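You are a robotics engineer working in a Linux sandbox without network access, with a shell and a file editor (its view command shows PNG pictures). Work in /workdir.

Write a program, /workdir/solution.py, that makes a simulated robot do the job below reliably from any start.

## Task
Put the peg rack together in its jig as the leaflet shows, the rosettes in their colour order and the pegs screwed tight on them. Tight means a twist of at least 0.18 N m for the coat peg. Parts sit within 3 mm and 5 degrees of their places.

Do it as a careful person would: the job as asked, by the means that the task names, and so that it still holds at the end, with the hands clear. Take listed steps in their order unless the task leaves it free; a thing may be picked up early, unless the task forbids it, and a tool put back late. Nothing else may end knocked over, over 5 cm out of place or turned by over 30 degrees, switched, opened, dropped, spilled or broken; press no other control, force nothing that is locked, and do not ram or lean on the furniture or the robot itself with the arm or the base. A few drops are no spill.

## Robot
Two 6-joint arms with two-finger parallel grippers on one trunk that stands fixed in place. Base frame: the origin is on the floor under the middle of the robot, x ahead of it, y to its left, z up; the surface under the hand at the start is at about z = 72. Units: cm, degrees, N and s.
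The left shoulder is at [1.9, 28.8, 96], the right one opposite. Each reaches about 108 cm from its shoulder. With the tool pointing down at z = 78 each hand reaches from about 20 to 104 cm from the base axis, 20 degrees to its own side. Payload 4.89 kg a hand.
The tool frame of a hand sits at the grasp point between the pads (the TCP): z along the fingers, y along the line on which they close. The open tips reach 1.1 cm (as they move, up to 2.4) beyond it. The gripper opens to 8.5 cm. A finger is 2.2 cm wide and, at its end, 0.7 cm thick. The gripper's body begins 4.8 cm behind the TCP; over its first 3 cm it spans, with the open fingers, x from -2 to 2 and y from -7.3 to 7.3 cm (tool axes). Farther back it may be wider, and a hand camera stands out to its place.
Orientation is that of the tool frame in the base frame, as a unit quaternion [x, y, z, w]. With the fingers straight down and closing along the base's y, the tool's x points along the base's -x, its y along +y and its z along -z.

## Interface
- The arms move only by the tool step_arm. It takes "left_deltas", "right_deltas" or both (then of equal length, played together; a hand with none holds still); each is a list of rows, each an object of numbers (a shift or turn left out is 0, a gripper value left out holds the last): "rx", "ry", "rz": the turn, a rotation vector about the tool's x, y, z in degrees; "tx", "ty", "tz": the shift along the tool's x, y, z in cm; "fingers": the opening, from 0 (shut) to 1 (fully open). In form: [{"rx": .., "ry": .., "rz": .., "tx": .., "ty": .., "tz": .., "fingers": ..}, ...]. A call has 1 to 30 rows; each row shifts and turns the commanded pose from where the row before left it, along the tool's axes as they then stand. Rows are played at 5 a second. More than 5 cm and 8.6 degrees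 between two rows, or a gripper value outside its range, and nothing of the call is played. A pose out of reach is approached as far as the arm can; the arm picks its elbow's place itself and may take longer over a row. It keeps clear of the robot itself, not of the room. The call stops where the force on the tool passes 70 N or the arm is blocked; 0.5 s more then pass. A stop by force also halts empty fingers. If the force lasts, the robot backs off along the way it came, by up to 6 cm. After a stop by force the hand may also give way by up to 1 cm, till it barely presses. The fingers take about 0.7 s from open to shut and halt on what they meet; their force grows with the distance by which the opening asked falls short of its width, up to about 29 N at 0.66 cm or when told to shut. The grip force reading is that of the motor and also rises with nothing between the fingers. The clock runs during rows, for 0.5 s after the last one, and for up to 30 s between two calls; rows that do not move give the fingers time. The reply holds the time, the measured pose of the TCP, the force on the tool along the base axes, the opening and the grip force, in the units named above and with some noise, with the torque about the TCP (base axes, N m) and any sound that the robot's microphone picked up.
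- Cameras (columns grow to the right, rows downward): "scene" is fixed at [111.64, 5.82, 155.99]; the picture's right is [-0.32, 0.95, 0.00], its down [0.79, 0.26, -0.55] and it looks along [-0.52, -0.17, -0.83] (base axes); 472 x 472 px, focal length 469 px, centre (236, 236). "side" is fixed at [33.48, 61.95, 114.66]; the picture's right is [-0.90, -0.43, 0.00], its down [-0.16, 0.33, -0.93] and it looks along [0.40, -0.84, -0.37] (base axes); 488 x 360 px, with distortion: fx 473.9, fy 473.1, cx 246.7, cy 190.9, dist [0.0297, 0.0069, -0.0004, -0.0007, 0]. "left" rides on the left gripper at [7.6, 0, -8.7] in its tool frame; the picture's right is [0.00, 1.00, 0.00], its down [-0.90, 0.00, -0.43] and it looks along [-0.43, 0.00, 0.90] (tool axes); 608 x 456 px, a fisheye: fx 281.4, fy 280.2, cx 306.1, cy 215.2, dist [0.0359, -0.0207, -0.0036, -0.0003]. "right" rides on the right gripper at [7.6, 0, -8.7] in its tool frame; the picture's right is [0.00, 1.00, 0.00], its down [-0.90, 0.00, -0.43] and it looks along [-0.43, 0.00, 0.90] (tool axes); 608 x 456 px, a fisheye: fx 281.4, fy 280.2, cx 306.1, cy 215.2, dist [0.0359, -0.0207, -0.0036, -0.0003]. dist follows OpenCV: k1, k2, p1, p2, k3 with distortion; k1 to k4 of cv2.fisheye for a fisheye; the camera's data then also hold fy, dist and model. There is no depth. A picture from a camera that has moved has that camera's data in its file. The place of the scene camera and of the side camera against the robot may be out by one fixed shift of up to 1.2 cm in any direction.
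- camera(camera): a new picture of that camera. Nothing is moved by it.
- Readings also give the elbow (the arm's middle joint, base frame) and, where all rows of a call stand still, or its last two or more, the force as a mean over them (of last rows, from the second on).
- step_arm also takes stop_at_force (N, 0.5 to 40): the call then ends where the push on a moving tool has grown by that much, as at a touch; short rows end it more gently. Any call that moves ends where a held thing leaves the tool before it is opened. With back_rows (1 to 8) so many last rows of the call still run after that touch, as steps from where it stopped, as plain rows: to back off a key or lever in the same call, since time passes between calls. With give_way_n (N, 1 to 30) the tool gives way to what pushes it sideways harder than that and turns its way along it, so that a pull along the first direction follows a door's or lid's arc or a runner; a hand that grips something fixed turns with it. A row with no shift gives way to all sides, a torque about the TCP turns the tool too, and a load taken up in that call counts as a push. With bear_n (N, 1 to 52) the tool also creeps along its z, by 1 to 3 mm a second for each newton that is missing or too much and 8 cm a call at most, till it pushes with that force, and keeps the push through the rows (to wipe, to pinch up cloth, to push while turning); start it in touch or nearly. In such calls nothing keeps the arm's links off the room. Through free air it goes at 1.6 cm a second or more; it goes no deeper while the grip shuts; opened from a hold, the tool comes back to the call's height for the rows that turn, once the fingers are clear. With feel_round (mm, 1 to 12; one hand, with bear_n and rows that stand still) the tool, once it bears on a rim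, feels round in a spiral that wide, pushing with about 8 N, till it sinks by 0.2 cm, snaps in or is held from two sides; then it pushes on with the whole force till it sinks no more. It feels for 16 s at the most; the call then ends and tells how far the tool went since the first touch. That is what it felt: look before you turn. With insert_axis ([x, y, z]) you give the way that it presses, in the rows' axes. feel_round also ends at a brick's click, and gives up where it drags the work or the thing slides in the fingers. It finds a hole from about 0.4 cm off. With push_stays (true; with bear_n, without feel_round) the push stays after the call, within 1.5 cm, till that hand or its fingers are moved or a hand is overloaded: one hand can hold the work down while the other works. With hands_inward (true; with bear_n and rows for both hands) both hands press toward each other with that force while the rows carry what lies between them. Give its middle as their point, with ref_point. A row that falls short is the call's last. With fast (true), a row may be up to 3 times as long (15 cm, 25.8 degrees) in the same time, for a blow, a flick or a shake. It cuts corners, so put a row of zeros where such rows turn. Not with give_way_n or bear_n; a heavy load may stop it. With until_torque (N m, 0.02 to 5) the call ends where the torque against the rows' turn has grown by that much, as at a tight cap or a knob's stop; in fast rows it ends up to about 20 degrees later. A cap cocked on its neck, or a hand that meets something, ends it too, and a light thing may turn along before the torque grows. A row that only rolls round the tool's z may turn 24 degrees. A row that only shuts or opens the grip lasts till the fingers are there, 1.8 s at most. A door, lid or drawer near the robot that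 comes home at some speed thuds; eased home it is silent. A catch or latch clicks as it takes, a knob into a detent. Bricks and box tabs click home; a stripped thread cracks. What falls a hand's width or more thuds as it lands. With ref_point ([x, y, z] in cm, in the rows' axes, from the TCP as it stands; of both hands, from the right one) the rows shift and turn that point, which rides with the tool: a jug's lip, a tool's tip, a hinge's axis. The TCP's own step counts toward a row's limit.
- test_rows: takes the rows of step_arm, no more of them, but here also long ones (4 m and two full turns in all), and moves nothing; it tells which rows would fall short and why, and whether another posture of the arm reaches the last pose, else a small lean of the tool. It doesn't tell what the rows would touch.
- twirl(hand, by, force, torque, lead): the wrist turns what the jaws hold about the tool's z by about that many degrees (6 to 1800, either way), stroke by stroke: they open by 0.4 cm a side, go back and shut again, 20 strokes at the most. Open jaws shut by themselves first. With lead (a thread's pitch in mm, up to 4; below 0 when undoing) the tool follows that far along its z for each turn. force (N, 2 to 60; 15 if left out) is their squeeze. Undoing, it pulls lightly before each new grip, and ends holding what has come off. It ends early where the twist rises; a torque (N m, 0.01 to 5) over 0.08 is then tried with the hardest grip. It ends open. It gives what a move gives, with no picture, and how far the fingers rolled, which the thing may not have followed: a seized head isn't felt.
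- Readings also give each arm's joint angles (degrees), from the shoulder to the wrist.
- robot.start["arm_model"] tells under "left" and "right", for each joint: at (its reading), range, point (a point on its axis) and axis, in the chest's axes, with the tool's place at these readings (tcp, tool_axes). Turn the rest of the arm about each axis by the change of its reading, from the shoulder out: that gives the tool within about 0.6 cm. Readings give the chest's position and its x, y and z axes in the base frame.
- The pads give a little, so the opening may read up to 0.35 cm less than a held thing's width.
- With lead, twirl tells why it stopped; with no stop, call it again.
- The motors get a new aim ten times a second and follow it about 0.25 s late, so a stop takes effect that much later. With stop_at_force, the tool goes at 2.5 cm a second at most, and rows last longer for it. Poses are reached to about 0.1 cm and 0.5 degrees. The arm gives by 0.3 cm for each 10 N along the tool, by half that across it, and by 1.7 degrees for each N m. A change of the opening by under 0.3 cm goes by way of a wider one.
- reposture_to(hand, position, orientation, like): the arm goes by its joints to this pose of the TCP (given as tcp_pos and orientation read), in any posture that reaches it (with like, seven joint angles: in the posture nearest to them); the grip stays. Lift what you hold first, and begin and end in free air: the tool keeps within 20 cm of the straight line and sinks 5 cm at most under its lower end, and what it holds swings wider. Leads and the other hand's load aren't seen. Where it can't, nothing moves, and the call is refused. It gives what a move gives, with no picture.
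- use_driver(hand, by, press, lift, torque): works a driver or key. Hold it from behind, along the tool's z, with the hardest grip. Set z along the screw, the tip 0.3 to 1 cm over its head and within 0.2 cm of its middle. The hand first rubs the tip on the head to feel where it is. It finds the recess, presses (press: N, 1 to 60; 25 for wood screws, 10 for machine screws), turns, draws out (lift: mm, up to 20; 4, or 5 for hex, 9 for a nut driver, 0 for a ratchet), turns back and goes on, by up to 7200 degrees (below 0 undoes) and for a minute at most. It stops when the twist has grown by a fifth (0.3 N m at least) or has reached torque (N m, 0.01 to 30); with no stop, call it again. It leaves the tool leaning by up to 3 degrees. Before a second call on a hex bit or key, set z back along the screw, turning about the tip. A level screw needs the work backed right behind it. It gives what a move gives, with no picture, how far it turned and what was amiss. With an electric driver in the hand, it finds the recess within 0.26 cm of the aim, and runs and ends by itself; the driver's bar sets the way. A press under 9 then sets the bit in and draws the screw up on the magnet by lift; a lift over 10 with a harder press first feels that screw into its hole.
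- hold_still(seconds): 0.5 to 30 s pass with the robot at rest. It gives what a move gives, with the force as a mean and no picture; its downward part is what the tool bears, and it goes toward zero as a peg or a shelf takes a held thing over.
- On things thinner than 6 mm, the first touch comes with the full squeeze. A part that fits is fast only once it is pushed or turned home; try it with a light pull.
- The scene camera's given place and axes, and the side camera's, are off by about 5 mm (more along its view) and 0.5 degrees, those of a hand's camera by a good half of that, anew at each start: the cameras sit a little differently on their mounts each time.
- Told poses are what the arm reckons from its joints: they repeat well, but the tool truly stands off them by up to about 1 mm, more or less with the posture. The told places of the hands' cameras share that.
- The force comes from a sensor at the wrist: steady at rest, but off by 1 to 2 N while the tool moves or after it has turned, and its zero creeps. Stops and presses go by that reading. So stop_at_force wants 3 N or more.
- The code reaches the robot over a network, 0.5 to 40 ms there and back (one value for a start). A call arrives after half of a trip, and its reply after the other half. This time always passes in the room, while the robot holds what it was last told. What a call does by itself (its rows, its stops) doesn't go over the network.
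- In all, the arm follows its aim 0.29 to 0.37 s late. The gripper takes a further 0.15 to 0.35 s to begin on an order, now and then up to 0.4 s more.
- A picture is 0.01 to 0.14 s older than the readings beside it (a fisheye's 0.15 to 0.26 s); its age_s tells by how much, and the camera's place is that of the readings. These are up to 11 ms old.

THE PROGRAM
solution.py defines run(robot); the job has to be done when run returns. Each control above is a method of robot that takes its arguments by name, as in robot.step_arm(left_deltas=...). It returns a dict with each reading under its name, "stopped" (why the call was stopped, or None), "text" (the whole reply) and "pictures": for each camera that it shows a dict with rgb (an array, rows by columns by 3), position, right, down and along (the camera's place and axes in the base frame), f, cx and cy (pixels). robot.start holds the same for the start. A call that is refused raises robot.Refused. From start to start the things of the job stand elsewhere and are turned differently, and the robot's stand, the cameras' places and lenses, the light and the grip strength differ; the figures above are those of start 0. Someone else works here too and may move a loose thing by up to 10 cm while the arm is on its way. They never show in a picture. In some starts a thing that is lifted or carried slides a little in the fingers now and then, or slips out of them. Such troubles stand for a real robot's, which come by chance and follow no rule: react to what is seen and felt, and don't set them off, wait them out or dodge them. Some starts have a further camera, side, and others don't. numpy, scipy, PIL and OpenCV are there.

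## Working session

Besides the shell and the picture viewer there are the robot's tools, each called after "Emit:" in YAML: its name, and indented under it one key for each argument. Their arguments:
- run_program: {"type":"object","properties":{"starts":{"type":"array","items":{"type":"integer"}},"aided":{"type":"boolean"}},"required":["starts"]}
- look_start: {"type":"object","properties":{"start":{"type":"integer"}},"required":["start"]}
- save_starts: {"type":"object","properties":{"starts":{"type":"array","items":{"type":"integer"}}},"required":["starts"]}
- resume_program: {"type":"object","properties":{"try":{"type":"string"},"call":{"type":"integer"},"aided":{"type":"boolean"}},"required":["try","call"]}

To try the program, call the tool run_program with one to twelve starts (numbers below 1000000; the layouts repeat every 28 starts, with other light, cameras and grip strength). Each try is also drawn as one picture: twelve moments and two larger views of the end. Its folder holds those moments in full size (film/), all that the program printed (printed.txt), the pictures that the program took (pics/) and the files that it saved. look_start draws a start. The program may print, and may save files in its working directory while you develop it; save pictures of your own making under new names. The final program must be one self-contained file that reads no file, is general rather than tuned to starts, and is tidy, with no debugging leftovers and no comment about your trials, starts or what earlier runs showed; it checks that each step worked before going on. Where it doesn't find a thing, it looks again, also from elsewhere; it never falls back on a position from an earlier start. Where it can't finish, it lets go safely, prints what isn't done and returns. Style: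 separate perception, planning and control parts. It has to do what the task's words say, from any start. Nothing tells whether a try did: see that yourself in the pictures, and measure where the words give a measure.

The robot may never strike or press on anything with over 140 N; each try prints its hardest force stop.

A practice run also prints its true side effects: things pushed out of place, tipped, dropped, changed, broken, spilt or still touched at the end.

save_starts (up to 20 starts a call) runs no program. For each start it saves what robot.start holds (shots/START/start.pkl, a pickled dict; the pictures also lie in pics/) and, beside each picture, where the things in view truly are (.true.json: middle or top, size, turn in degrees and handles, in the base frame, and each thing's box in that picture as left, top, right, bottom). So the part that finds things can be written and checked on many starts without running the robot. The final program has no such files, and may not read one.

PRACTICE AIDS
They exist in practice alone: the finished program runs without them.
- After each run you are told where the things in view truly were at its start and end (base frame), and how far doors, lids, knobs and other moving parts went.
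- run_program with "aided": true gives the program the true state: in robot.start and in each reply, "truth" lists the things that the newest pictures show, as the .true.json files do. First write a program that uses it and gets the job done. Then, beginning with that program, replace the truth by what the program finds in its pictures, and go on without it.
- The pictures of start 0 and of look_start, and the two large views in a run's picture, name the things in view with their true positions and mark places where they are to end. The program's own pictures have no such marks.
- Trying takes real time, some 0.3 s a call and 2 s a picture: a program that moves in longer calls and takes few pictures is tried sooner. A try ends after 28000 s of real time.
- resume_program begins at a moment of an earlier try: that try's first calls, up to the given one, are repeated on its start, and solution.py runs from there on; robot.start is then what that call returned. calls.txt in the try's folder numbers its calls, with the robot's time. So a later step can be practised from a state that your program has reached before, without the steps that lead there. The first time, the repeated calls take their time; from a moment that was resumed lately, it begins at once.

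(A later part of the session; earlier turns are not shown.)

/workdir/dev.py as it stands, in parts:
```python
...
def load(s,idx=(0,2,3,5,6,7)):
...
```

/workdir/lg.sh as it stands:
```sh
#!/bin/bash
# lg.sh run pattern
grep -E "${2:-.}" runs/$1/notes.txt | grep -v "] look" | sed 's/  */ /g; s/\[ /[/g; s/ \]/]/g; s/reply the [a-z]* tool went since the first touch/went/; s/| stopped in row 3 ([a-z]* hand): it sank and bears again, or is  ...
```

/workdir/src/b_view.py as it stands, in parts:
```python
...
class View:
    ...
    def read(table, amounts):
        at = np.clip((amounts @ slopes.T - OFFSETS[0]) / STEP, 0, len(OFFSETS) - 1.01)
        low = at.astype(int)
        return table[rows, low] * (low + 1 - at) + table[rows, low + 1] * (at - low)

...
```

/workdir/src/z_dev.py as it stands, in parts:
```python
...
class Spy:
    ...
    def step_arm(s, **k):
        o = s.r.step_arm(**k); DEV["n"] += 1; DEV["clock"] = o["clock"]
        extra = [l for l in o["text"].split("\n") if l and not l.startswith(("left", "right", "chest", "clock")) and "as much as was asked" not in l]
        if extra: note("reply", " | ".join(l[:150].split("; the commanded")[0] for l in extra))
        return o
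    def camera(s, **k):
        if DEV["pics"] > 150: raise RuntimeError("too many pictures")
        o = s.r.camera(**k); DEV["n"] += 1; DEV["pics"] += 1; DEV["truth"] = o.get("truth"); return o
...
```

Emit:
run_program:
  starts: [69,59,100,101,102,103,104,105,110,111,113,117]
  aided: true

```text
start 69: the program ran to its end; ended at 982 s after 422 calls; force stops 0; side effects: none; picture: runs/015_start69/film.png
truly, at the start (base frame, cm): red rosette middle [84.5, 24.0, 74.3], turned -90.0 degrees; yellow rosette middle [72.5, 24.0, 74.3], turned -90.0 degrees; green rosette middle [90.5, 24.0, 74.3], turned -90.0 degrees; blue rosette middle [78.5, 24.0, 74.3], turned -90.0 degrees; shelf bracket middle [71.5, 6.0, 76.5], turned -90.0 degrees; shelf bracket middle [71.5, -3.0, 76.5], turned -90.0 degrees; shelf bracket middle [71.5, -12.0, 76.5], turned -90.0 degrees; rack shelf middle [93.3, -3.0, 77.1], turned -90.0 degrees; coat peg middle [71.3, -33.4, 75.7], turned -14.0 degrees; coat peg middle [72.8, -25.3, 75.7], turned 80.0 degrees; coat peg middle [95.6, -37.9, 73.2], turned 1.0 degrees; coat peg middle [94.0, -27.4, 75.7], turned 143.0 degrees
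truly, at the end (base frame, cm): red rosette middle [80.8, 10.5, 75.1], turned -89.0 degrees; yellow rosette middle [80.8, 2.5, 75.1], turned -75.0 degrees; green rosette middle [80.7, -8.5, 75.1], turned -74.0 degrees; blue rosette middle [80.8, -16.5, 75.1], turned -67.0 degrees; shelf bracket middle [84.7, 15.0, 76.9], turned 0.0 degrees; shelf bracket middle [84.7, -21.0, 76.9], turned 0.0 degrees; shelf bracket middle [84.7, -3.0, 76.9], turned 0.0 degrees; rack shelf middle [87.7, -3.0, 77.5], turned -90.0 degrees; coat peg middle [80.7, 2.5, 78.3], turned -30.0 degrees; coat peg middle [80.7, 10.5, 78.3], turned 64.0 degrees; coat peg middle [80.8, -16.5, 78.3], turned 161.0 degrees; coat peg middle [80.7, -8.5, 78.3], turned -176.0 degrees; sanding block middle [95.0, 36.5, 73.5], turned -2.0 degrees; small scrubbing brush middle [94.5, 44.3, 73.7], turned 2.0 degrees; tin of wax middle [95.5, -53.0, 74.0], turned -90.0 degrees; rack back middle [83.5, -3.0, 74.7], turned -90.0 degrees
truly, parts that move: mist button slides from 0 (shut) to 5 (open) mm: -0 at the start, -0 to -0 on the way, -0 at the end
A peg is screwed on with 0.25 N m.
A peg is screwed on with 0.30 N m.
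A peg is screwed on with 0.23 N m.
A peg is screwed on with 0.22 N m.
The rack is assembled.
cpu 158 clock 982.2 pics 97

start 59: the program ran to its end; ended at 728 s after 333 calls; force stops 0; side effects: none; picture: runs/015_start59/film.png
truly, at the start (base frame, cm): red rosette middle [84.5, 29.0, 74.3], turned -90.0 degrees; yellow rosette middle [72.5, 29.0, 74.3], turned -90.0 degrees; green rosette middle [90.5, 29.0, 74.3], turned -90.0 degrees; blue rosette middle [78.5, 29.0, 74.3], turned -90.0 degrees; shelf bracket middle [71.5, 11.0, 76.5], turned -90.0 degrees; shelf bracket middle [71.5, 2.0, 76.5], turned -90.0 degrees; shelf bracket middle [71.5, -7.0, 76.5], turned -90.0 degrees; rack shelf middle [93.3, 2.0, 77.1], turned -90.0 degrees; coat peg middle [73.8, -18.3, 75.7], turned 55.0 degrees; coat peg middle [84.4, -30.9, 74.8], turned -131.0 degrees; coat peg middle [90.6, -26.9, 75.7], turned 60.0 degrees; coat peg middle [91.1, -36.0, 74.8], turned 67.0 degrees; rack jig middle [81.5, 2.0, 73.3], turned -90.0 degrees
truly, at the end (base frame, cm): red rosette middle [80.7, 15.6, 75.1], turned -90.0 degrees; yellow rosette middle [80.8, 7.5, 75.1], turned -89.0 degrees; green rosette middle [80.8, -3.5, 75.1], turned -75.0 degrees; blue rosette middle [80.8, -11.4, 75.1], turned -91.0 degrees; shelf bracket middle [84.7, 20.0, 76.9], turned 0.0 degrees; shelf bracket middle [84.7, 2.0, 76.9], turned 0.0 degrees; shelf bracket middle [84.7, -16.0, 76.9], turned 0.0 degrees; rack shelf middle [87.7, 2.0, 77.5], turned -90.0 degrees; coat peg middle [80.7, 15.5, 78.3], turned 27.0 degrees; coat peg middle [80.7, -3.5, 78.3], turned -159.0 degrees; coat peg middle [80.7, 7.5, 78.3], turned 36.0 degrees; coat peg middle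 [80.8, -11.5, 78.3], turned 42.0 degrees; sanding block middle [95.0, 41.5, 73.5], turned -2.0 degrees; small scrubbing brush middle [94.5, 49.3, 73.7], turned 2.0 degrees; tin of wax middle [95.5, -48.0, 74.0], turned -90.0 degrees; rack back middle [83.5, 2.0, 74.7], turned -90.0 degrees
A peg is screwed on with 0.44 N m.
A peg is screwed on with 0.32 N m.
A peg is screwed on with 0.47 N m.
A peg is screwed on with 0.33 N m.
The rack is assembled.
cpu 96 clock 728.2 pics 75

start 100: the program did not end by itself; ended at 69 s after 20 calls; force stops 0; side effects: none; picture: runs/015_start100/film.png
truly, at the start (base frame, cm): red rosette middle [79.5, 34.0, 74.3], turned -90.0 degrees; yellow rosette middle [67.5, 34.0, 74.3], turned -90.0 degrees; green rosette middle [85.5, 34.0, 74.3], turned -90.0 degrees; blue rosette middle [73.5, 34.0, 74.3], turned -90.0 degrees; shelf bracket middle [66.5, 16.0, 76.5], turned -90.0 degrees; shelf bracket middle [66.5, 7.0, 76.5], turned -90.0 degrees; shelf bracket middle [66.5, -2.0, 76.5], turned -90.0 degrees; rack shelf middle [88.3, 7.0, 77.1], turned -90.0 degrees; coat peg middle [79.5, -21.1, 75.7], turned 27.0 degrees; coat peg middle [86.8, -21.1, 75.7], turned -60.0 degrees; coat peg middle [66.3, -14.3, 75.7], turned -8.0 degrees; coat peg middle [88.1, -29.5, 74.8], turned 111.0 degrees; rack jig middle [76.5, 7.0, 73.3], turned -90.0 degrees; rack back middle [78.5, 7.0, 74.7], turned -90.0 degrees
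truly, at the end (base frame, cm): red rosette middle [79.5, 34.0, 74.3], turned -90.0 degrees; yellow rosette middle [67.5, 34.0, 74.3], turned -90.0 degrees; green rosette middle [85.5, 34.0, 74.3], turned -90.0 degrees; blue rosette middle [73.5, 34.0, 74.3], turned -90.0 degrees; shelf bracket middle [66.5, 16.0, 76.5], turned -90.0 degrees; shelf bracket middle [66.5, 7.0, 76.5], turned -90.0 degrees; shelf bracket middle [66.5, -2.0, 76.5], turned -90.0 degrees; rack shelf middle [88.3, 7.0, 77.1], turned -90.0 degrees; coat peg middle [79.5, -21.1, 75.7], turned 27.0 degrees; coat peg middle [86.8, -21.1, 75.7], turned -60.0 degrees; coat peg middle [66.3, -14.3, 75.7], turned -8.0 degrees; coat peg middle [88.1, -29.5, 74.8], turned 111.0 degrees; rack jig middle [76.5, 7.0, 73.3], turned -90.0 degrees; rack back middle [78.5, 7.0, 74.7], turned -90.0 degrees; rack leaflet middle [103.1, 12.9, 86.2], turned -95.0 degrees; sanding block middle [90.0, 46.5, 73.5], turned -2.0 degrees

start 101: the program ran to its end; ended at 702 s after 307 calls; force stops 0; side effects: none; picture: runs/015_start101/film.png
truly, at the start (base frame, cm): red rosette middle [69.5, 34.0, 74.3], turned -90.0 degrees; yellow rosette middle [57.5, 34.0, 74.3], turned -90.0 degrees; green rosette middle [75.5, 34.0, 74.3], turned -90.0 degrees; blue rosette middle [63.5, 34.0, 74.3], turned -90.0 degrees; shelf bracket middle [56.5, 16.0, 76.5], turned -90.0 degrees; shelf bracket middle [56.5, 7.0, 76.5], turned -90.0 degrees; shelf bracket middle [56.5, -2.0, 76.5], turned -90.0 degrees; rack shelf middle [78.3, 7.0, 77.1], turned -90.0 degrees; coat peg middle [53.3, -23.2, 75.7], turned 64.0 degrees; coat peg middle [60.7, -17.0, 75.7], turned 6.0 degrees; coat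 peg middle [56.0, -14.2, 75.7], turned 179.0 degrees; coat peg middle [76.0, -17.9, 75.7], turned 19.0 degrees; sanding block middle [80.0, 46.5, 73.5], turned -2.0 degrees; small scrubbing brush middle [79.5, 54.3, 73.7], turned 2.0 degrees; rack back middle [68.5, 7.0, 74.7], turned -90.0 degrees; rack jig middle [66.5, 7.0, 73.3], turned -90.0 degrees
truly, at the end (base frame, cm): red rosette middle [65.8, 20.5, 75.1], turned -91.0 degrees; yellow rosette middle [65.7, 12.5, 75.1], turned -90.0 degrees; green rosette middle [65.7, 1.5, 75.1], turned -75.0 degrees; blue rosette middle [65.8, -6.5, 75.1], turned -90.0 degrees; shelf bracket middle [69.8, 25.0, 76.9], turned 0.0 degrees; shelf bracket middle [69.8, 7.0, 76.9], turned 0.0 degrees; shelf bracket middle [69.8, -11.0, 76.9], turned 0.0 degrees; rack shelf middle [72.7, 7.0, 77.5], turned -90.0 degrees; coat peg middle [65.8, -6.5, 78.3], turned 42.0 degrees; coat peg middle [65.7, 12.5, 78.3], turned -17.0 degrees; coat peg middle [65.7, 20.5, 78.3], turned 154.0 degrees; coat peg middle [65.7, 1.5, 78.3], turned -29.0 degrees; sanding block middle [80.0, 46.5, 73.5], turned -2.0 degrees; small scrubbing brush middle [79.5, 54.3, 73.7], turned 2.0 degrees; tin of wax middle [80.5, -43.0, 74.0], turned -90.0 degrees; rack back middle [68.5, 7.0, 74.7], turned -90.0 degrees
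A peg is screwed on with 0.30 N m.
A peg is screwed on with 0.37 N m.
A peg is screwed on with 0.33 N m.
A peg is screwed on with 0.36 N m.
The rack is assembled.
cpu 76 clock 702.0 pics 67

start 102: the program ran to its end; ended at 695 s after 300 calls; force stops 0; side effects: none; picture: runs/015_start102/film.png
truly, at the start (base frame, cm): red rosette middle [69.5, 39.0, 74.3], turned -90.0 degrees; yellow rosette middle [57.5, 39.0, 74.3], turned -90.0 degrees; green rosette middle [75.5, 39.0, 74.3], turned -90.0 degrees; blue rosette middle [63.5, 39.0, 74.3], turned -90.0 degrees; shelf bracket middle [56.5, 21.0, 76.5], turned -90.0 degrees; shelf bracket middle [56.5, 12.0, 76.5], turned -90.0 degrees; shelf bracket middle [56.5, 3.0, 76.5], turned -90.0 degrees; rack shelf middle [78.3, 12.0, 77.1], turned -90.0 degrees; coat peg middle [55.2, -19.5, 75.7], turned -175.0 degrees; coat peg middle [60.5, -18.0, 75.7], turned 77.0 degrees; coat peg middle [53.6, -4.4, 75.7], turned -156.0 degrees; coat peg middle [77.1, -19.6, 75.7], turned -31.0 degrees; rack back middle [68.5, 12.0, 74.7], turned -90.0 degrees; rack jig middle [66.5, 12.0, 73.3], turned -90.0 degrees; sanding block middle [80.0, 51.5, 73.5], turned -2.0 degrees; rack leaflet middle [90.6, 20.3, 86.2], turned -88.0 degrees
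truly, at the end (base frame, cm): red rosette middle [65.7, 25.5, 75.1], turned -90.0 degrees; yellow rosette middle [65.7, 17.4, 75.1], turned -92.0 degrees; green rosette middle [65.7, 6.5, 75.1], turned -75.0 degrees; blue rosette middle [65.7, -1.5, 75.1], turned -91.0 degrees; shelf bracket middle [69.6, 30.0, 76.9], turned 0.0 degrees; shelf bracket middle [69.7, 12.0, 76.9], turned 0.0 degrees; shelf bracket middle [69.7, -6.0, 76.9], turned 0.0 degrees; rack shelf middle [72.6, 12.0, 77.5], turned -90.0 degrees; coat peg middle [65.7, 6.5, 78.3], turned 159.0 degrees; coat peg middle [65.7, 17.5, 78.3], turned 53.0 degrees; coat peg middle [65.7, 25.5, 78.3], turned 162.0 degrees; coat peg middle [65.7, -1.5, 78.3], turned -54.0 degrees; sanding block middle [80.0, 51.5, 73.5], turned -2.0 degrees; small scrubbing brush middle [79.5, 59.3, 73.7], turned 2.0 degrees; tin of wax middle [80.5, -38.0, 74.0], turned -90.0 degrees; rack back middle [68.5, 12.0, 74.7], turned -90.0 degrees
A peg is screwed on with 0.47 N m.
A peg is screwed on with 0.40 N m.
A peg is screwed on with 0.44 N m.
A peg is screwed on with 0.32 N m.
The rack is assembled.
cpu 73 clock 694.5 pics 67

start 103: the program ran to its end; ended at 752 s after 343 calls; force stops 0; side effects: none; picture: runs/015_start103/film.png
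truly, at the start (base frame, cm): red rosette middle [74.5, 34.0, 74.3], turned -90.0 degrees; yellow rosette middle [62.5, 34.0, 74.3], turned -90.0 degrees; green rosette middle [80.5, 34.0, 74.3], turned -90.0 degrees; blue rosette middle [68.5, 34.0, 74.3], turned -90.0 degrees; shelf bracket middle [61.5, 16.0, 76.5], turned -90.0 degrees; shelf bracket middle [61.5, 7.0, 76.5], turned -90.0 degrees; shelf bracket middle [61.5, -2.0, 76.5], turned -90.0 degrees; rack shelf middle [83.3, 7.0, 77.1], turned -90.0 degrees; coat peg middle [75.3, -24.7, 75.7], turned 35.0 degrees; coat peg middle [64.2, -23.8, 75.7], turned -91.0 degrees; coat peg middle [63.1, -17.0, 75.7], turned 23.0 degrees; coat peg middle [84.2, -20.6, 75.7], turned -172.0 degrees; sanding block middle [85.0, 46.5, 73.5], turned -2.0 degrees; rack back middle [73.5, 7.0, 74.7], turned -90.0 degrees; rack jig middle [71.5, 7.0, 73.3], turned -90.0 degrees; small scrubbing brush middle [84.5, 54.3, 73.7], turned 2.0 degrees
truly, at the end (base frame, cm): red rosette middle [70.8, 20.5, 75.1], turned -90.0 degrees; yellow rosette middle [70.7, 12.5, 75.1], turned -90.0 degrees; green rosette middle [70.7, 1.6, 75.1], turned -75.0 degrees; blue rosette middle [70.8, -6.4, 75.1], turned -88.0 degrees; shelf bracket middle [74.8, 25.0, 76.9], turned 0.0 degrees; shelf bracket middle [74.8, -11.0, 76.9], turned 0.0 degrees; shelf bracket middle [74.8, 7.0, 76.9], turned 0.0 degrees; rack shelf middle [77.7, 7.1, 77.5], turned -90.0 degrees; coat peg middle [70.8, -6.4, 78.3], turned 22.0 degrees; coat peg middle [70.8, 1.6, 78.3], turned -103.0 degrees; coat peg middle [70.8, 20.6, 78.3], turned 12.0 degrees; coat peg middle [70.8, 12.6, 78.3], turned 174.0 degrees; sanding block middle [85.0, 46.5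, 73.5], turned -2.0 degrees; small scrubbing brush middle [84.5, 54.3, 73.7], turned 2.0 degrees; rack back middle [73.6, 7.1, 74.7], turned -90.0 degrees; tin of wax middle [85.5, -43.0, 74.0], turned -90.0 degrees
A peg is screwed on with 0.21 N m.
A peg is screwed on with 0.24 N m.
A peg is screwed on with 0.22 N m.
A peg is screwed on with 0.22 N m.
The rack is assembled.
cpu 86 clock 752.4 pics 77

start 104: the program ran to its end; ended at 887 s after 403 calls; force stops 0; side effects: none; picture: runs/015_start104/film.png
truly, at the start (base frame, cm): red rosette middle [84.5, 19.0, 74.3], turned -90.0 degrees; yellow rosette middle [72.5, 19.0, 74.3], turned -90.0 degrees; green rosette middle [90.5, 19.0, 74.3], turned -90.0 degrees; blue rosette middle [78.5, 19.0, 74.3], turned -90.0 degrees; shelf bracket middle [71.5, 1.0, 76.5], turned -90.0 degrees; shelf bracket middle [71.5, -8.0, 76.5], turned -90.0 degrees; shelf bracket middle [71.5, -17.0, 76.5], turned -90.0 degrees; rack shelf middle [93.3, -8.0, 77.1], turned -90.0 degrees; coat peg middle [72.2, -31.6, 75.7], turned -132.0 degrees; coat peg middle [88.6, -42.8, 73.2], turned -144.0 degrees; coat peg middle [70.5, -25.5, 75.7], turned 26.0 degrees; coat peg middle [90.5, -35.0, 75.7], turned -90.0 degrees; sanding block middle [95.0, 31.5, 73.5], turned -2.0 degrees; small scrubbing brush middle [94.5, 39.3, 73.7], turned 2.0 degrees; sponge middle [94.5, 47.2, 73.6]; rack leaflet middle [106.4, 4.6, 86.2], turned -89.0 degrees
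truly, at the end (base frame, cm): red rosette middle [80.7, 5.5, 75.1], turned -91.0 degrees; yellow rosette middle [80.6, -2.4, 75.1], turned -91.0 degrees; green rosette middle [80.7, -13.4, 75.1], turned -88.0 degrees; blue rosette middle [80.7, -21.5, 75.1], turned -105.0 degrees; shelf bracket middle [84.6, 10.0, 76.9], turned 0.0 degrees; shelf bracket middle [84.7, -7.9, 76.9], turned 0.0 degrees; shelf bracket middle [84.7, -25.9, 76.9], turned 0.0 degrees; rack shelf middle [87.6, -7.9, 77.5], turned -90.0 degrees; coat peg middle [80.6, -21.4, 78.3], turned 171.0 degrees; coat peg middle [80.6, -13.4, 78.3], turned 89.0 degrees; coat peg middle [80.6, 5.6, 78.3], turned -38.0 degrees; coat peg middle [80.6, -2.4, 78.3], turned -106.0 degrees; sanding block middle [95.0, 31.5, 73.5], turned -2.0 degrees; small scrubbing brush middle [94.5, 39.3, 73.7], turned 2.0 degrees; rack back middle [83.4, -7.9, 74.7], turned -90.0 degrees; tin of wax middle [95.5, -58.0, 74.0], turned -90.0 degrees
Trouble: the blue rosette has slid too far in the fingers.
Trouble: the green rosette has slid too far in the fingers.
A peg is screwed on with 0.24 N m.
Trouble: the peg slipped out of the fingers.
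A peg is screwed on with 0.32 N m.
A peg is screwed on with 0.30 N m.
A peg is screwed on with 0.32 N m.
The rack is assembled.
cpu 148 clock 886.9 pics 93

start 105: the program ran to its end; ended at 758 s after 359 calls; force stops 0; side effects: none; picture: runs/015_start105/film.png
truly, at the start (base frame, cm): red rosette middle [69.5, 19.0, 74.3], turned -90.0 degrees; yellow rosette middle [57.5, 19.0, 74.3], turned -90.0 degrees; green rosette middle [75.5, 19.0, 74.3], turned -90.0 degrees; blue rosette middle [63.5, 19.0, 74.3], turned -90.0 degrees; shelf bracket middle [56.5, 1.0, 76.5], turned -90.0 degrees; shelf bracket middle [56.5, -8.0, 76.5], turned -90.0 degrees; shelf bracket middle [56.5, -17.0, 76.5], turned -90.0 degrees; rack shelf middle [78.3, -8.0, 77.1], turned -90.0 degrees; coat peg middle [61.3, -34.0, 75.7], turned -170.0 degrees; coat peg middle [52.1, -12.1, 74.8], turned -149.0 degrees; coat peg middle [62.4, -42.8, 73.2], turned 178.0 degrees; coat peg middle [77.7, -31.6, 75.7], turned 6.0 degrees; small scrubbing brush middle [79.5, 39.3, 73.7], turned 2.0 degrees; sanding block middle [80.0, 31.5, 73.5], turned -2.0 degrees; sponge middle [79.5, 47.2, 73.6]; rack back middle [68.5, -8.0, 74.7], turned -90.0 degrees
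truly, at the end (base frame, cm): red rosette middle [65.7, 5.6, 75.1], turned -92.0 degrees; yellow rosette middle [65.7, -2.5, 75.1], turned -90.0 degrees; green rosette middle [65.7, -13.5, 75.1], turned -75.0 degrees; blue rosette middle [65.7, -21.4, 75.1], turned -90.0 degrees; shelf bracket middle [69.6, 10.0, 76.9], turned 0.0 degrees; shelf bracket middle [69.7, -8.0, 76.9], turned 0.0 degrees; shelf bracket middle [69.7, -26.0, 76.9], turned 0.0 degrees; rack shelf middle [72.6, -7.9, 77.5], turned -90.0 degrees; coat peg middle [65.7, -2.5, 78.3], turned 174.0 degrees; coat peg middle [65.7, 5.5, 78.3], turned -164.0 degrees; coat peg middle [65.6, -21.5, 78.3], turned 46.0 degrees; coat peg middle [65.7, -13.5, 78.3], turned -70.0 degrees; sanding block middle [80.0, 31.5, 73.5], turned -2.0 degrees; small scrubbing brush middle [79.5, 39.3, 73.7], turned 2.0 degrees; tin of wax middle [80.5, -58.0, 74.0], turned -90.0 degrees; rack back middle [68.5, -8.0, 74.7], turned -90.0 degrees
truly, parts that move: mist button slides from 0 (shut) to 5 (open) mm: -0 at the start, -0 to -0 on the way, -0 at the end
A peg is screwed on with 0.26 N m.
A peg is screwed on with 0.25 N m.
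A peg is screwed on with 0.24 N m.
A peg is screwed on with 0.26 N m.
The rack is assembled.
cpu 93 clock 757.8 pics 83

start 110: the program ran to its end; ended at 1022 s after 463 calls; force stops 0; side effects: none; picture: runs/015_start110/film.png
truly, at the start (base frame, cm): red rosette middle [64.5, 24.0, 74.3], turned -90.0 degrees; yellow rosette middle [52.5, 24.0, 74.3], turned -90.0 degrees; green rosette middle [70.5, 24.0, 74.3], turned -90.0 degrees; blue rosette middle [58.5, 24.0, 74.3], turned -90.0 degrees; shelf bracket middle [51.5, 6.0, 76.5], turned -90.0 degrees; shelf bracket middle [51.5, -3.0, 76.5], turned -90.0 degrees; shelf bracket middle [51.5, -12.0, 76.5], turned -90.0 degrees; rack shelf middle [73.3, -3.0, 77.1], turned -90.0 degrees; coat peg middle [59.0, -32.7, 75.7], turned 70.0 degrees; coat peg middle [47.0, -24.1, 74.8], turned 121.0 degrees; coat peg middle [66.2, -37.1, 73.5], turned -12.0 degrees; coat peg middle [72.4, -27.7, 75.7], turned -80.0 degrees; sanding block middle [75.0, 36.5, 73.5], turned -2.0 degrees; small scrubbing brush middle [74.5, 44.3, 73.7], turned 2.0 degrees; sponge middle [74.5, 52.2, 73.6]; rack back middle [63.5, -3.0, 74.7], turned -90.0 degrees
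truly, at the end (base frame, cm): red rosette middle [60.8, 10.6, 75.1], turned -88.0 degrees; yellow rosette middle [60.8, 2.5, 75.1], turned -91.0 degrees; green rosette middle [60.8, -8.5, 75.1], turned -75.0 degrees; blue rosette middle [60.8, -16.5, 75.1], turned -90.0 degrees; shelf bracket middle [64.7, 15.0, 76.9], turned 0.0 degrees; shelf bracket middle [64.8, -21.0, 76.9], turned 1.0 degrees; shelf bracket middle [64.8, -3.0, 76.9], turned 0.0 degrees; rack shelf middle [67.7, -2.9, 77.5], turned -90.0 degrees; coat peg middle [60.8, 2.5, 78.3], turned 55.0 degrees; coat peg middle [60.8, 10.5, 78.3], turned 105.0 degrees; coat peg middle [60.8, -16.5, 78.3], turned -66.0 degrees; coat peg middle [60.8, -8.5, 78.3], turned -140.0 degrees; sanding block middle [75.0, 36.5, 73.5], turned -2.0 degrees; small scrubbing brush middle [74.5, 44.3, 73.7], turned 2.0 degrees; tin of wax middle [75.5, -53.0, 74.0], turned -90.0 degrees; rack back middle [63.6, -3.0, 74.7], turned -90.0 degrees
A peg is screwed on with 0.18 N m.
A peg is screwed on with 0.15 N m.
A peg is screwed on with 0.18 N m.
A peg is screwed on with 0.09 N m.
Not done: peg, peg.
cpu 82 clock 1022.2 pics 71

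start 111: the program ran to its end; ended at 762 s after 373 calls; force stops 0; side effects: none; picture: runs/015_start111/film.png
truly, at the start (base frame, cm): red rosette middle [74.5, 29.0, 74.3], turned -90.0 degrees; yellow rosette middle [62.5, 29.0, 74.3], turned -90.0 degrees; green rosette middle [80.5, 29.0, 74.3], turned -90.0 degrees; blue rosette middle [68.5, 29.0, 74.3], turned -90.0 degrees; shelf bracket middle [61.5, 11.0, 76.5], turned -90.0 degrees; shelf bracket middle [61.5, 2.0, 76.5], turned -90.0 degrees; shelf bracket middle [61.5, -7.0, 76.5], turned -90.0 degrees; rack shelf middle [83.3, 2.0, 77.1], turned -90.0 degrees; coat peg middle [66.6, -32.8, 73.2], turned 14.0 degrees; coat peg middle [67.9, -22.8, 75.7], turned 8.0 degrees; coat peg middle [63.0, -19.9, 75.7], turned -2.0 degrees; coat peg middle [82.0, -29.5, 75.7], turned 168.0 degrees; rack back middle [73.5, 2.0, 74.7], turned -90.0 degrees; rack jig middle [71.5, 2.0, 73.3], turned -90.0 degrees
truly, at the end (base frame, cm): red rosette middle [70.8, 15.5, 75.1], turned -90.0 degrees; yellow rosette middle [70.8, 7.6, 75.1], turned -93.0 degrees; green rosette middle [70.9, -3.4, 75.1], turned -75.0 degrees; blue rosette middle [70.9, -11.4, 75.1], turned -89.0 degrees; shelf bracket middle [74.8, 20.1, 76.9], turned 0.0 degrees; shelf bracket middle [74.8, -16.0, 76.9], turned 0.0 degrees; shelf bracket middle [74.8, 2.0, 76.9], turned 0.0 degrees; rack shelf middle [77.8, 2.0, 77.5], turned -90.0 degrees; coat peg middle [70.8, -11.5, 78.3], turned -71.0 degrees; coat peg middle [70.8, 7.5, 78.3], turned -8.0 degrees; coat peg middle [70.8, 15.5, 78.3], turned -17.0 degrees; coat peg middle [70.8, -3.5, 78.3], turned 153.0 degrees; sanding block middle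 [85.0, 41.5, 73.5], turned -2.0 degrees; small scrubbing brush middle [84.5, 49.3, 73.7], turned 2.0 degrees; tin of wax middle [85.5, -48.0, 74.0], turned -90.0 degrees; rack back middle [73.6, 2.0, 74.7], turned -90.0 degrees
A peg is screwed on with 0.24 N m.
A peg is screwed on with 0.21 N m.
A peg is screwed on with 0.23 N m.
A peg is screwed on with 0.21 N m.
The rack is assembled.
cpu 86 clock 761.7 pics 71

start 113: the program did not end by itself; ended at 92 s after 30 calls; force stops 0; side effects: pr blue is still touched; picture: runs/015_start113/film.png
truly, at the start (base frame, cm): red rosette middle [79.5, 34.0, 74.3], turned -90.0 degrees; yellow rosette middle [67.5, 34.0, 74.3], turned -90.0 degrees; green rosette middle [85.5, 34.0, 74.3], turned -90.0 degrees; blue rosette middle [73.5, 34.0, 74.3], turned -90.0 degrees; shelf bracket middle [66.5, 16.0, 76.5], turned -90.0 degrees; shelf bracket middle [66.5, 7.0, 76.5], turned -90.0 degrees; shelf bracket middle [66.5, -2.0, 76.5], turned -90.0 degrees; rack shelf middle [88.3, 7.0, 77.1], turned -90.0 degrees; coat peg middle [86.1, -15.9, 75.7], turned -2.0 degrees; coat peg middle [77.4, -19.6, 75.7], turned -64.0 degrees; coat peg middle [65.1, -11.0, 75.7], turned 5.0 degrees; coat peg middle [98.5, -15.6, 74.8], turned -84.0 degrees; sanding block middle [90.0, 46.5, 73.5], turned -2.0 degrees; rack jig middle [76.5, 7.0, 73.3], turned -90.0 degrees; rack back middle [78.5, 7.0, 74.7], turned -90.0 degrees; small scrubbing brush middle [89.5, 54.3, 73.7], turned 2.0 degrees
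truly, at the end (base frame, cm): red rosette middle [79.5, 34.0, 74.3], turned -90.0 degrees; yellow rosette middle [67.5, 34.0, 74.3], turned -90.0 degrees; green rosette middle [85.5, 34.0, 74.3], turned -90.0 degrees; blue rosette middle [75.7, -6.4, 78.5], turned -90.0 degrees; shelf bracket middle [66.5, 16.0, 76.5], turned -90.0 degrees; shelf bracket middle [66.5, 7.0, 76.5], turned -90.0 degrees; shelf bracket middle [66.5, -2.0, 76.5], turned -90.0 degrees; rack shelf middle [88.3, 7.0, 77.1], turned -90.0 degrees; coat peg middle [86.1, -15.9, 75.7], turned -2.0 degrees; coat peg middle [77.4, -19.6, 75.7], turned -64.0 degrees; coat peg middle [65.1, -11.0, 75.7], turned 5.0 degrees; coat peg middle [98.5, -15.6, 74.8], turned -84.0 degrees; rack back middle [78.5, 7.0, 74.7], turned -90.0 degrees; rack jig middle [76.5, 7.0, 73.3], turned -90.0 degrees; rack leaflet middle [100.4, 14.2, 86.2], turned -92.0 degrees; tin of wax middle [90.5, -43.0, 74.0], turned -90.0 degrees

start 117: the program ran to its end; ended at 933 s after 432 calls; force stops 0; side effects: none; picture: runs/015_start117/film.png
truly, at the start (base frame, cm): red rosette middle [74.5, 24.0, 74.3], turned -90.0 degrees; yellow rosette middle [62.5, 24.0, 74.3], turned -90.0 degrees; green rosette middle [80.5, 24.0, 74.3], turned -90.0 degrees; blue rosette middle [68.5, 24.0, 74.3], turned -90.0 degrees; shelf bracket middle [61.5, 6.0, 76.5], turned -90.0 degrees; shelf bracket middle [61.5, -3.0, 76.5], turned -90.0 degrees; shelf bracket middle [61.5, -12.0, 76.5], turned -90.0 degrees; rack shelf middle [83.3, -3.0, 77.1], turned -90.0 degrees; coat peg middle [59.7, -36.3, 74.8], turned -43.0 degrees; coat peg middle [67.0, -37.0, 73.5], turned 4.0 degrees; coat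 peg middle [80.6, -28.6, 75.7], turned 87.0 degrees; coat peg middle [79.6, -34.2, 75.7], turned 108.0 degrees; sanding block middle [85.0, 36.5, 73.5], turned -2.0 degrees; small scrubbing brush middle [84.5, 44.3, 73.7], turned 2.0 degrees; sponge middle [84.5, 52.2, 73.6]; rack leaflet middle [97.7, 5.8, 86.2], turned -84.0 degrees
truly, at the end (base frame, cm): red rosette middle [70.7, 10.6, 75.1], turned -90.0 degrees; yellow rosette middle [70.8, 2.5, 75.1], turned -91.0 degrees; green rosette middle [70.7, -8.5, 75.1], turned -75.0 degrees; blue rosette middle [70.7, -16.4, 75.1], turned -89.0 degrees; shelf bracket middle [74.7, 15.1, 76.9], turned 0.0 degrees; shelf bracket middle [74.7, -3.0, 76.9], turned 0.0 degrees; shelf bracket middle [74.7, -21.0, 76.9], turned 1.0 degrees; rack shelf middle [77.6, -2.9, 77.5], turned -90.0 degrees; coat peg middle [70.7, -8.4, 78.3], turned -61.0 degrees; coat peg middle [70.7, -16.4, 78.3], turned -158.0 degrees; coat peg middle [70.7, 10.6, 78.3], turned 39.0 degrees; coat peg middle [70.7, 2.6, 78.3], turned 93.0 degrees; sanding block middle [85.0, 36.5, 73.5], turned -2.0 degrees; small scrubbing brush middle [84.5, 44.3, 73.7], turned 2.0 degrees; rack back middle [73.5, -2.9, 74.7], turned -90.0 degrees; tin of wax middle [85.5, -53.0, 74.0], turned -90.0 degrees
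A peg is screwed on with 0.20 N m.
A peg is screwed on with 0.23 N m.
A peg is screwed on with 0.19 N m.
A peg is screwed on with 0.18 N m.
The rack is assembled.
cpu 82 clock 932.9 pics 73
```

```bash
cd /workdir; for s in 100 113; do ls -la runs/015_start$s; cat runs/015_start$s/printed.txt; tail -4 runs/015_start$s/calls.txt | cut -c1-250; done; free -m; for s in 110 117 103; do ./lg.sh 015_start$s 'tighten' | awk '{printf "%s ", $5} END {print ""}'; ./lg.sh 015_start$s 'regrip' | head -2; done
```

```text
total 1240
drwxr-xr-x  4 agent agent    4096 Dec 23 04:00 .
drwxr-xr-x 44 agent agent    4096 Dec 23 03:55 ..
-rw-r--r--  1 agent agent     351 Jan  1  1970 calls.txt
drwxr-xr-x  2 agent agent    4096 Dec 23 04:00 film
-rw-r--r--  1 agent agent 1166783 Jan  1  1970 film.png
drwxr-xr-x  2 agent agent    4096 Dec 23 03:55 pics
-rw-r--r--  1 agent agent       0 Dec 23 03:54 printed.txt
-rw-r--r--  1 agent agent   81850 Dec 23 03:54 solution.py
17 36.1 s step_arm
18 38.8 s step_arm
19 40.2 s step_arm
20 69.3 s step_arm
total 1292
drwxr-xr-x  4 agent agent    4096 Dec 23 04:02 .
drwxr-xr-x 44 agent agent    4096 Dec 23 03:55 ..
-rw-r--r--  1 agent agent     537 Jan  1  1970 calls.txt
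drwxr-xr-x  2 agent agent    4096 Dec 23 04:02 film
-rw-r--r--  1 agent agent 1218624 Jan  1  1970 film.png
drwxr-xr-x  2 agent agent    4096 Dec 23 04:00 pics
-rw-r--r--  1 agent agent       0 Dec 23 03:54 printed.txt
-rw-r--r--  1 agent agent   81850 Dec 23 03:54 solution.py
27 83.5 s step_arm
28 85.9 s step_arm
29 87.4 s step_arm
30 92.5 s step_arm
               total        used        free      shared  buff/cache   available
Mem:            3987         392        3355          13         463        3595
Swap:              0           0           0
0.2 0.18 0.21 0.19 0.17 0.19 0.19 0.16 0.18 0.13 0.13 0.15 0.12 0.13 0.13 0.16 0.12 0.15 0.15 0.15 0.15 0.17 0.19 0.18 0.15 0.16 0.17 0.16 0.18 0.17 0.16 0.18 0.16 0.17 0.14 0.14 0.15 0.17 0.07 0.09 
[124 p34 309s] regrip 2.76 19.7
[128 p34 316s] regrip 2.76 19.9
0.22 0.2 0.16 0.17 0.17 0.19 0.18 0.18 0.19 0.2 0.22 0.23 0.28 0.18 0.24 0.17 0.18 0.23 0.18 0.17 0.18 0.19 0.2 0.18 0.22 0.19 0.15 0.22 0.2 0.17 0.16 0.18 
[124 p34 308s] regrip 2.76 27.7
[128 p34 316s] regrip 2.72 28.2
0.21 0.21 0.23 0.2 0.2 0.24 0.22 0.22 0.21 0.22 0.21 
[141 p44 308s] regrip 2.75 20.1
[145 p44 314s] regrip 2.75 20.2
```

```bash
cd /workdir && cat > ovr.py <<'E'
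import pickle,sys,re,numpy as np,glob
for run in sorted(sum([glob.glob(f'runs/{a}*') for a in sys.argv[1:]],[])):
    try: L=pickle.load(open(f'{run}/log.pkl','rb'))
    except Exception: continue
    N=open(f'{run}/notes.txt').read().split('\n')
    T=[(int(re.match(r'\[(\d+)',l)[1]),float(l.split()[4])) for l in N if '] tighten' in l]
    G=[float(l.split()[5]) for l in N if '] regrip' in l]
    looks=[e for e in L if e['tag']=='look' and e['truth']]
    out=[]
    for a,b in zip(looks,looks[1:]):
        t=[x for n,x in T if a['n']<n<b['n']]
        if not t: continue
        tool=[m[0] for m in a['arms'].values() if m[4] is not None]
        if not tool: continue
        def y(e):
            P=[p for p in e['truth'] if p['name']=='coat peg' and np.linalg.norm(p['centre'][:2]-tool[0][:2,3])<1.5]
            return P[0]['yaw'] if P else np.nan
        out.append(f"{(y(a)-y(b)+180)%360-180:.0f}:{np.mean(t):.2f}/{max(t):.2f}/{len(t)}")
    print(run[5:],round(np.median(G),1) if G else '',*out)
E
python3 ovr.py 015
```

```text
015_start101 35.8 23:0.25/0.30/3 22:0.37/0.37/1 19:0.33/0.33/1 23:0.36/0.36/1
015_start102 39.0 28:0.47/0.47/1 25:0.40/0.40/1 27:0.44/0.44/1 23:0.32/0.32/1
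015_start103 19.9 13:0.21/0.21/2 15:0.22/0.24/5 13:0.21/0.22/2 13:0.21/0.22/2
015_start104 32.8 21:0.23/0.24/2 17:0.32/0.32/1 20:0.30/0.30/1 19:0.32/0.32/1
015_start105 23.8 16:0.23/0.26/2 16:0.23/0.25/2 18:0.22/0.24/4 16:0.26/0.26/2
015_start110 19.8 16:0.18/0.21/10 14:0.14/0.16/10 14:0.17/0.19/10 13:0.14/0.18/10
015_start111 22.6 15:0.21/0.24/3 13:0.21/0.21/2 16:0.19/0.23/9 14:0.20/0.21/4
015_start117 27.8 20:0.19/0.22/10 16:0.23/0.23/2 19:0.20/0.28/10 20:0.19/0.22/10
015_start59 40.0 29:0.44/0.44/1 25:0.32/0.32/1 29:0.47/0.47/1 25:0.33/0.33/1
015_start69 28.8 17:0.24/0.25/2 16:0.30/0.30/1 19:0.20/0.23/7 16:0.21/0.22/2
```

```bash
cd /workdir && for s in 102 110; do ./lg.sh 015_start$s 'transfer peg|seat|tighten|regrip' | awk '/transfer peg/{n++} n==1' | head -5; done; sed -n 108,130p runs/015_start110/calls.txt | tr '\n' ';'; ./lg.sh 015_start104 'transfer|trouble|held|seat|find|set down|reply' 190 | sed -n 14,75p
```

```text
[94 p31 215s] ==== transfer peg 1.12 left True [-14.96 -16.32 3.85 0 0 14.33] [-2.8 13.5 6.45 0 0 0.]
[107 p34 241s] seat touch True 0.06
[124 p34 295s] regrip 2.75 39.2
[126 p34 299s] tighten 0.47
[94 p31 227s] ==== transfer peg 1.17 right True [-16.56 -21.04 2.95 0 0 0.57] [-2.8 13.5 6.45 0 0 0.]
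[107 p34 253s] seat touch True -0.06
[124 p34 309s] regrip 2.76 19.7
[126 p34 312s] tighten 0.2
[128 p34 316s] regrip 2.76 19.9
108 256.3 s step_arm;109 258.7 s step_arm;110 262.3 s step_arm;111 267.0 s step_arm;112 268.8 s step_arm;113 272.4 s step_arm;114 276.7 s step_arm;115 279.7 s step_arm;116 283.4 s step_arm;117 287.6 s step_arm;118 289.6 s step_arm;119 293.2 s step_arm;120 297.8 s step_arm;121 300.3 s step_arm;122 303.9 s step_arm;123 305.9 s step_arm;124 308.6 s step_arm;125 310.6 s step_arm;126 312.4 s step_arm;127 313.7 s step_arm;128 315.5 s step_arm;129 317.7 s step_arm;130 319.2 s step_arm;[19 p10 37s] find green rosette 0.23 [7.65 -48.43 -0.95] 68.42
[19 p10 37s] find blue rosette 0.71 [-4.97 27.09 -0.4] 0.0
[22 p11 42s] ==== transfer blue rosette 5.74 left False [-5.5 27.08 1.06 0.1 -20. 0.59] [0.97 3. 1.86 0 -20. 0.]
[33 p14 79s] held blue rosette 0.41 [-0.01 0.1 0.01 0.2 -0.04 -0.07] | tb [-0.03 -0.03 0.12] tilt 1
[33 p14 79s] trouble the blue rosette has slid too far in the fingers
[46 p17 104s] find blue rosette 0.67 [1.4 3.08 0.4] 0.0
[46 p17 104s] ==== transfer blue rosette 0.97 right True [1.4 3.08 2.45 0 0 1.04] [-2.8 -13.5 2.45 0 0 0.]
[57 p20 123s] held blue rosette 0.45 [0.04 0.09 0.02 -0.18 -0.45 -0.] | tb [-0.06 0.08 -0.] tilt 0
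[59 p20 128s] seat touch True 0.01
[64 p22 134s] ==== transfer green rosette 5.57 left False [6.5 27.1 1.06 -0.05 -20. -0.29] [0.97 3. 1.86 0 -20. 0.]
[75 p25 164s] held green rosette 0.44 [0 0.12 0.02 -0.47 -0.43 0.07] | tb [0.01 0.04 0.04] tilt 2
[75 p25 164s] trouble the green rosette has slid too far in the fingers
[88 p28 189s] find green rosette 0.69 [1.47 2.97 0.4] 0.0
[88 p28 189s] ==== transfer green rosette 0.79 right True [1.47 2.97 2.45 0 0 -1.1] [-2.8 -5.5 2.45 0 0 0.]
[99 p31 207s] held green rosette 0.44 [0.03 0.05 -0.07 -0.01 -0.8 -0.] | tb [0.01 -0.01 -0.] tilt 0
[101 p31 212s] seat touch True 0.03
[106 p33 218s] ==== transfer yellow rosette 0.44 left True [-10.99 27.08 1.15 0 0 0.94] [-2.8 5.5 1.95 0 0 0.]
[117 p36 238s] held yellow rosette 0.41 [-0.06 0.09 -0.02 -0.14 -1.41 -0.] | tb [0.07 -0.01 0.02] tilt 0
[119 p36 243s] seat touch True 0.39
[124 p38 250s] ==== transfer red rosette 0.07 left True [1.03 27.09 1.15 0 0 1.04] [-2.8 13.5 1.95 0 0 0.]
[135 p41 266s] held red rosette 0.4 [0.07 0.09 0.04 -0.18 -0.23 0.] | tb [-0.07 0.01 -0.05] tilt 1
[137 p41 271s] seat touch True 0.31
[142 p43 279s] ==== transfer peg 1.55 right True [-13.09 -17.53 3.85 0 0 42.58] [-2.8 13.5 6.45 0 0 -0.]
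[153 p46 300s] held peg 0.3 [0.06 0.02 0.14 0.06 -0.73 -0.] | tb [-0.02 0 -0.09] tilt 1
[155 p46 304s] seat touch True -0.06
[180 p47 372s] ==== transfer peg 0.84 right True [-11.42 -23.64 3.85 0 0 0.17] [-2.8 5.5 6.45 0 0 0.]
[188 p48 389s] reply stopped in row 9 (right hand): the held thing left the tool
[188 p48 389s] trouble the peg slipped out of the fingers
[197 p51 400s] find peg 0.35 [-6.93 -11.42 0.42] 55.91
[197 p51 400s] ==== transfer peg 0.92 right True [6.87 -27.05 3.85 0 0 -1.44] [-2.8 5.5 6.45 0 0 0.]
[208 p54 421s] held peg 0.36 [0.04 0.04 0.15 0.65 -0.66 0.01] | tb [-0.06 0.06 -0.1] tilt 2
[210 p54 426s] seat touch True -0.07
[231 p55 487s] ==== transfer peg 6.99 right False [4.94 -36.84 -0.17 8.6 -8.87 87.93] [-7.53 -24.81 3.19 36.47 63.17 -52.08]
[242 p58 537s] held peg 0.38 [0.22 -0.14 0.13 0.59 1.36 1.14] | tb [-0.27 0.14 0.25] tilt 3
[246 p60 540s] held peg 0.4 [-0.02 0.02 -0.07 0.15 0.07 0.26] | tb [0.05 -0.03 0.03] tilt 2
[250 p61 548s] set down 0.47 [0.04 0.13 0 0. 0 -0.]
[252 p61 551s] ==== transfer peg 0.35 right True [-7.97 -24.13 3.85 0 0 -1.68] [-2.8 -5.5 6.45 0 0 -0.]
[263 p64 569s] held peg 0.29 [0.09 0.06 0.06 0.07 -0.31 0.01] | tb [-0.01 0.07 -0.01] tilt 1
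[265 p64 574s] seat touch True -0.06
[286 p65 634s] ==== transfer peg 8.54 right False [-5.92 -10.03 3.24 -2.79 5.46 53.99] [0.31 -15.19 5.81 13.08 -48.82 28.05]
[297 p68 671s] held peg 0.37 [0.05 0.05 -0.08 0.08 0.21 -0.11] | tb [-0.12 -0.03 0.11] tilt 1
[301 p69 679s] set down 0.33 [-0.05 0.11 0 0. 0 -0.]
[301 p69 679s] ==== transfer peg -0.13 right True [1.43 -14.59 5.65 0 0 -4.19] [-2.8 -13.5 6.45 0 0 -0.]
[312 p72 695s] held peg 0.37 [-0.02 0.08 0.11 0.35 -0.32 0.01] | tb [0.07 0.06 0.03] tilt 1
[314 p72 700s] seat touch True -0.13
[335 p73 762s] ==== transfer bracket 0.72 left True [-11.96 8.25 4.6 0 0 -90.08] [2.05 18. 5. 0 0 0.]
[346 p76 786s] held bracket 0.4 [-0.07 0.1 0.16 0.12 -0.81 0.14] | tb [0.16 0.1 -0.15] tilt 1
[348 p76 790s] seat touch True 1.21
[349 p76 792s] seat borne [-0.07 -0.06 0.37 -0.23 -0.12 0.22]
[352 p78 795s] ==== transfer bracket 0.77 right True [-12. -0.81 4.6 0 0. -90.13] [2.05 0 5. 0 0 0.]
[363 p81 818s] held bracket 0.33 [-0.01 0.09 -0.01 0.4 -0.04 -0.04] | tb [0.01 0.07 0.04] tilt 0
[365 p81 822s] seat touch True 1.18
[366 p81 824s] seat borne [-0.04 0.01 -0.06 -0.17 -0.16 -0.05]
[369 p83 827s] ==== transfer bracket 0.7 right True [-12.03 -9.84 4.6 0 0 -90.01] [2.05 -18. 5. 0 0 0.]
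[380 p86 848s] held bracket 0.42 [0.02 0.11 -0.06 0.44 0.1 0.09] | tb [-0.02 0.07 0.05] tilt 0
[382 p86 852s] seat touch True 1.22
[383 p86 853s] seat borne [-0.04 0.06 0.3 0.25 -0.24 -0.05]
[386 p88 856s] ==== transfer shelf 3.66 right True [9.81 -4.39 5.71 18.82 18.82 -88.56] [4.2 -4.41 6.11 18.82 18.82 -88.56]
[397 p91 875s] held shelf 0.42 [-0.02 -0.05 -0.02 -0.1 -0.21 -0.02] | tb [-0.04 0.01 0.01] tilt 0
[399 p91 880s] seat touch True -0.01
```

```bash
cd /workdir && cat > solution.py <<'E'
import numpy as np
def run(robot):
    S={'o':robot.start}
    H=min(('left','right'),key=lambda h:robot.start[h+'_tcp_pos'][2])
    def go(rows,**k): S['o']=robot.step_arm(**{H+'_deltas':rows},**k); return S['o']
    def r(k): return S['o'][H+'_'+k]
    def peg():
        tcp=np.array(r('tcp_pos'))
        T=robot.camera(camera=H)['truth']
        return min((t for t in T if t['name']=='coat peg'),key=lambda t:np.linalg.norm(np.array(t['centre'])[:2]-tcp[:2]))
    def roll(to,step=24):
        by=to-r('joint angles')[-1]; n=int(abs(by)//step)+1; return [{'rz':by/n}]*n
    OPEN={'fingers':.48}; SHUT={'fingers':0}
    print(peg()); y0=peg()['yaw']
    def over(): return (y0-peg()['yaw']-160+180)%360-180
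    def trial(name,rows,pre=(),post=(),**k):
        go([*pre,SHUT,{}]); j=r('joint angles')[-1]; m0=r('moment')[2]
        o=go(rows,**k); m1=r('moment')[2]; g=r('gripper_force'); w=r('grip_width')
        go([OPEN]); m2=r('moment')[2]
        print(name,'rolled',round(r('joint angles')[-1]-j,1),bool(o['stopped']),'m0 %.2f m1 %.2f open %.2f twist %.2f'%(m0,m1,m2,m1-m2),g,w,'over',over(),[l for l in o['text'].split('\n') if 'sound' in l or 'hear' in l])
        if post: go(list(post))
    go([SHUT]); strong=r('gripper_force')>30
    go(roll(-40,12)); go([OPEN]); print('over',over())
    if strong:
        for i in range(17): trial('s',[{'rz':2}]*2)
        for i in range(3): trial('l',[{'rz':3}]*8)
        for i in range(2): trial('f',[{'rz':20}]*2)
        for i in range(3): trial('b',[{'rz':-2}]*2)
    else:
        trial('a',[{'rz':2}]*10)
        for tq in (.08,.12,.15,.18,.2,.22,.24): trial(tq,[{'rz':.7}]*30,until_torque=tq)
        for name,rows in (('3',[{'rz':3}]*10),('8',[{'rz':8}]*10),('24',[{'rz':24}]*6)):
            go(roll(-60)); trial(name,rows)
        for name,d in (('hi',{'tz':-.8}),('hi2',{'tz':-1.3}),('lo',{'tz':.8}),('lo2',{'tz':1.6}),('lo3',{'tz':2.3}),('x',{'tx':.7})):
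            go(roll(-60)); trial(name,[{'rz':6}]*(10 if name!='x' else 3),[d,{},{}],[{k:-v for k,v in d.items()}])
        for tq in (.18,.22,.3):
            o=S['o']=robot.twirl(hand=H,by=90,force=60,torque=tq,lead=1)
            print(tq,o['stopped'],over(),[l for l in o['text'].split('\n') if not l.startswith(('left','right','chest'))])
E
```

```text
(no output)
```

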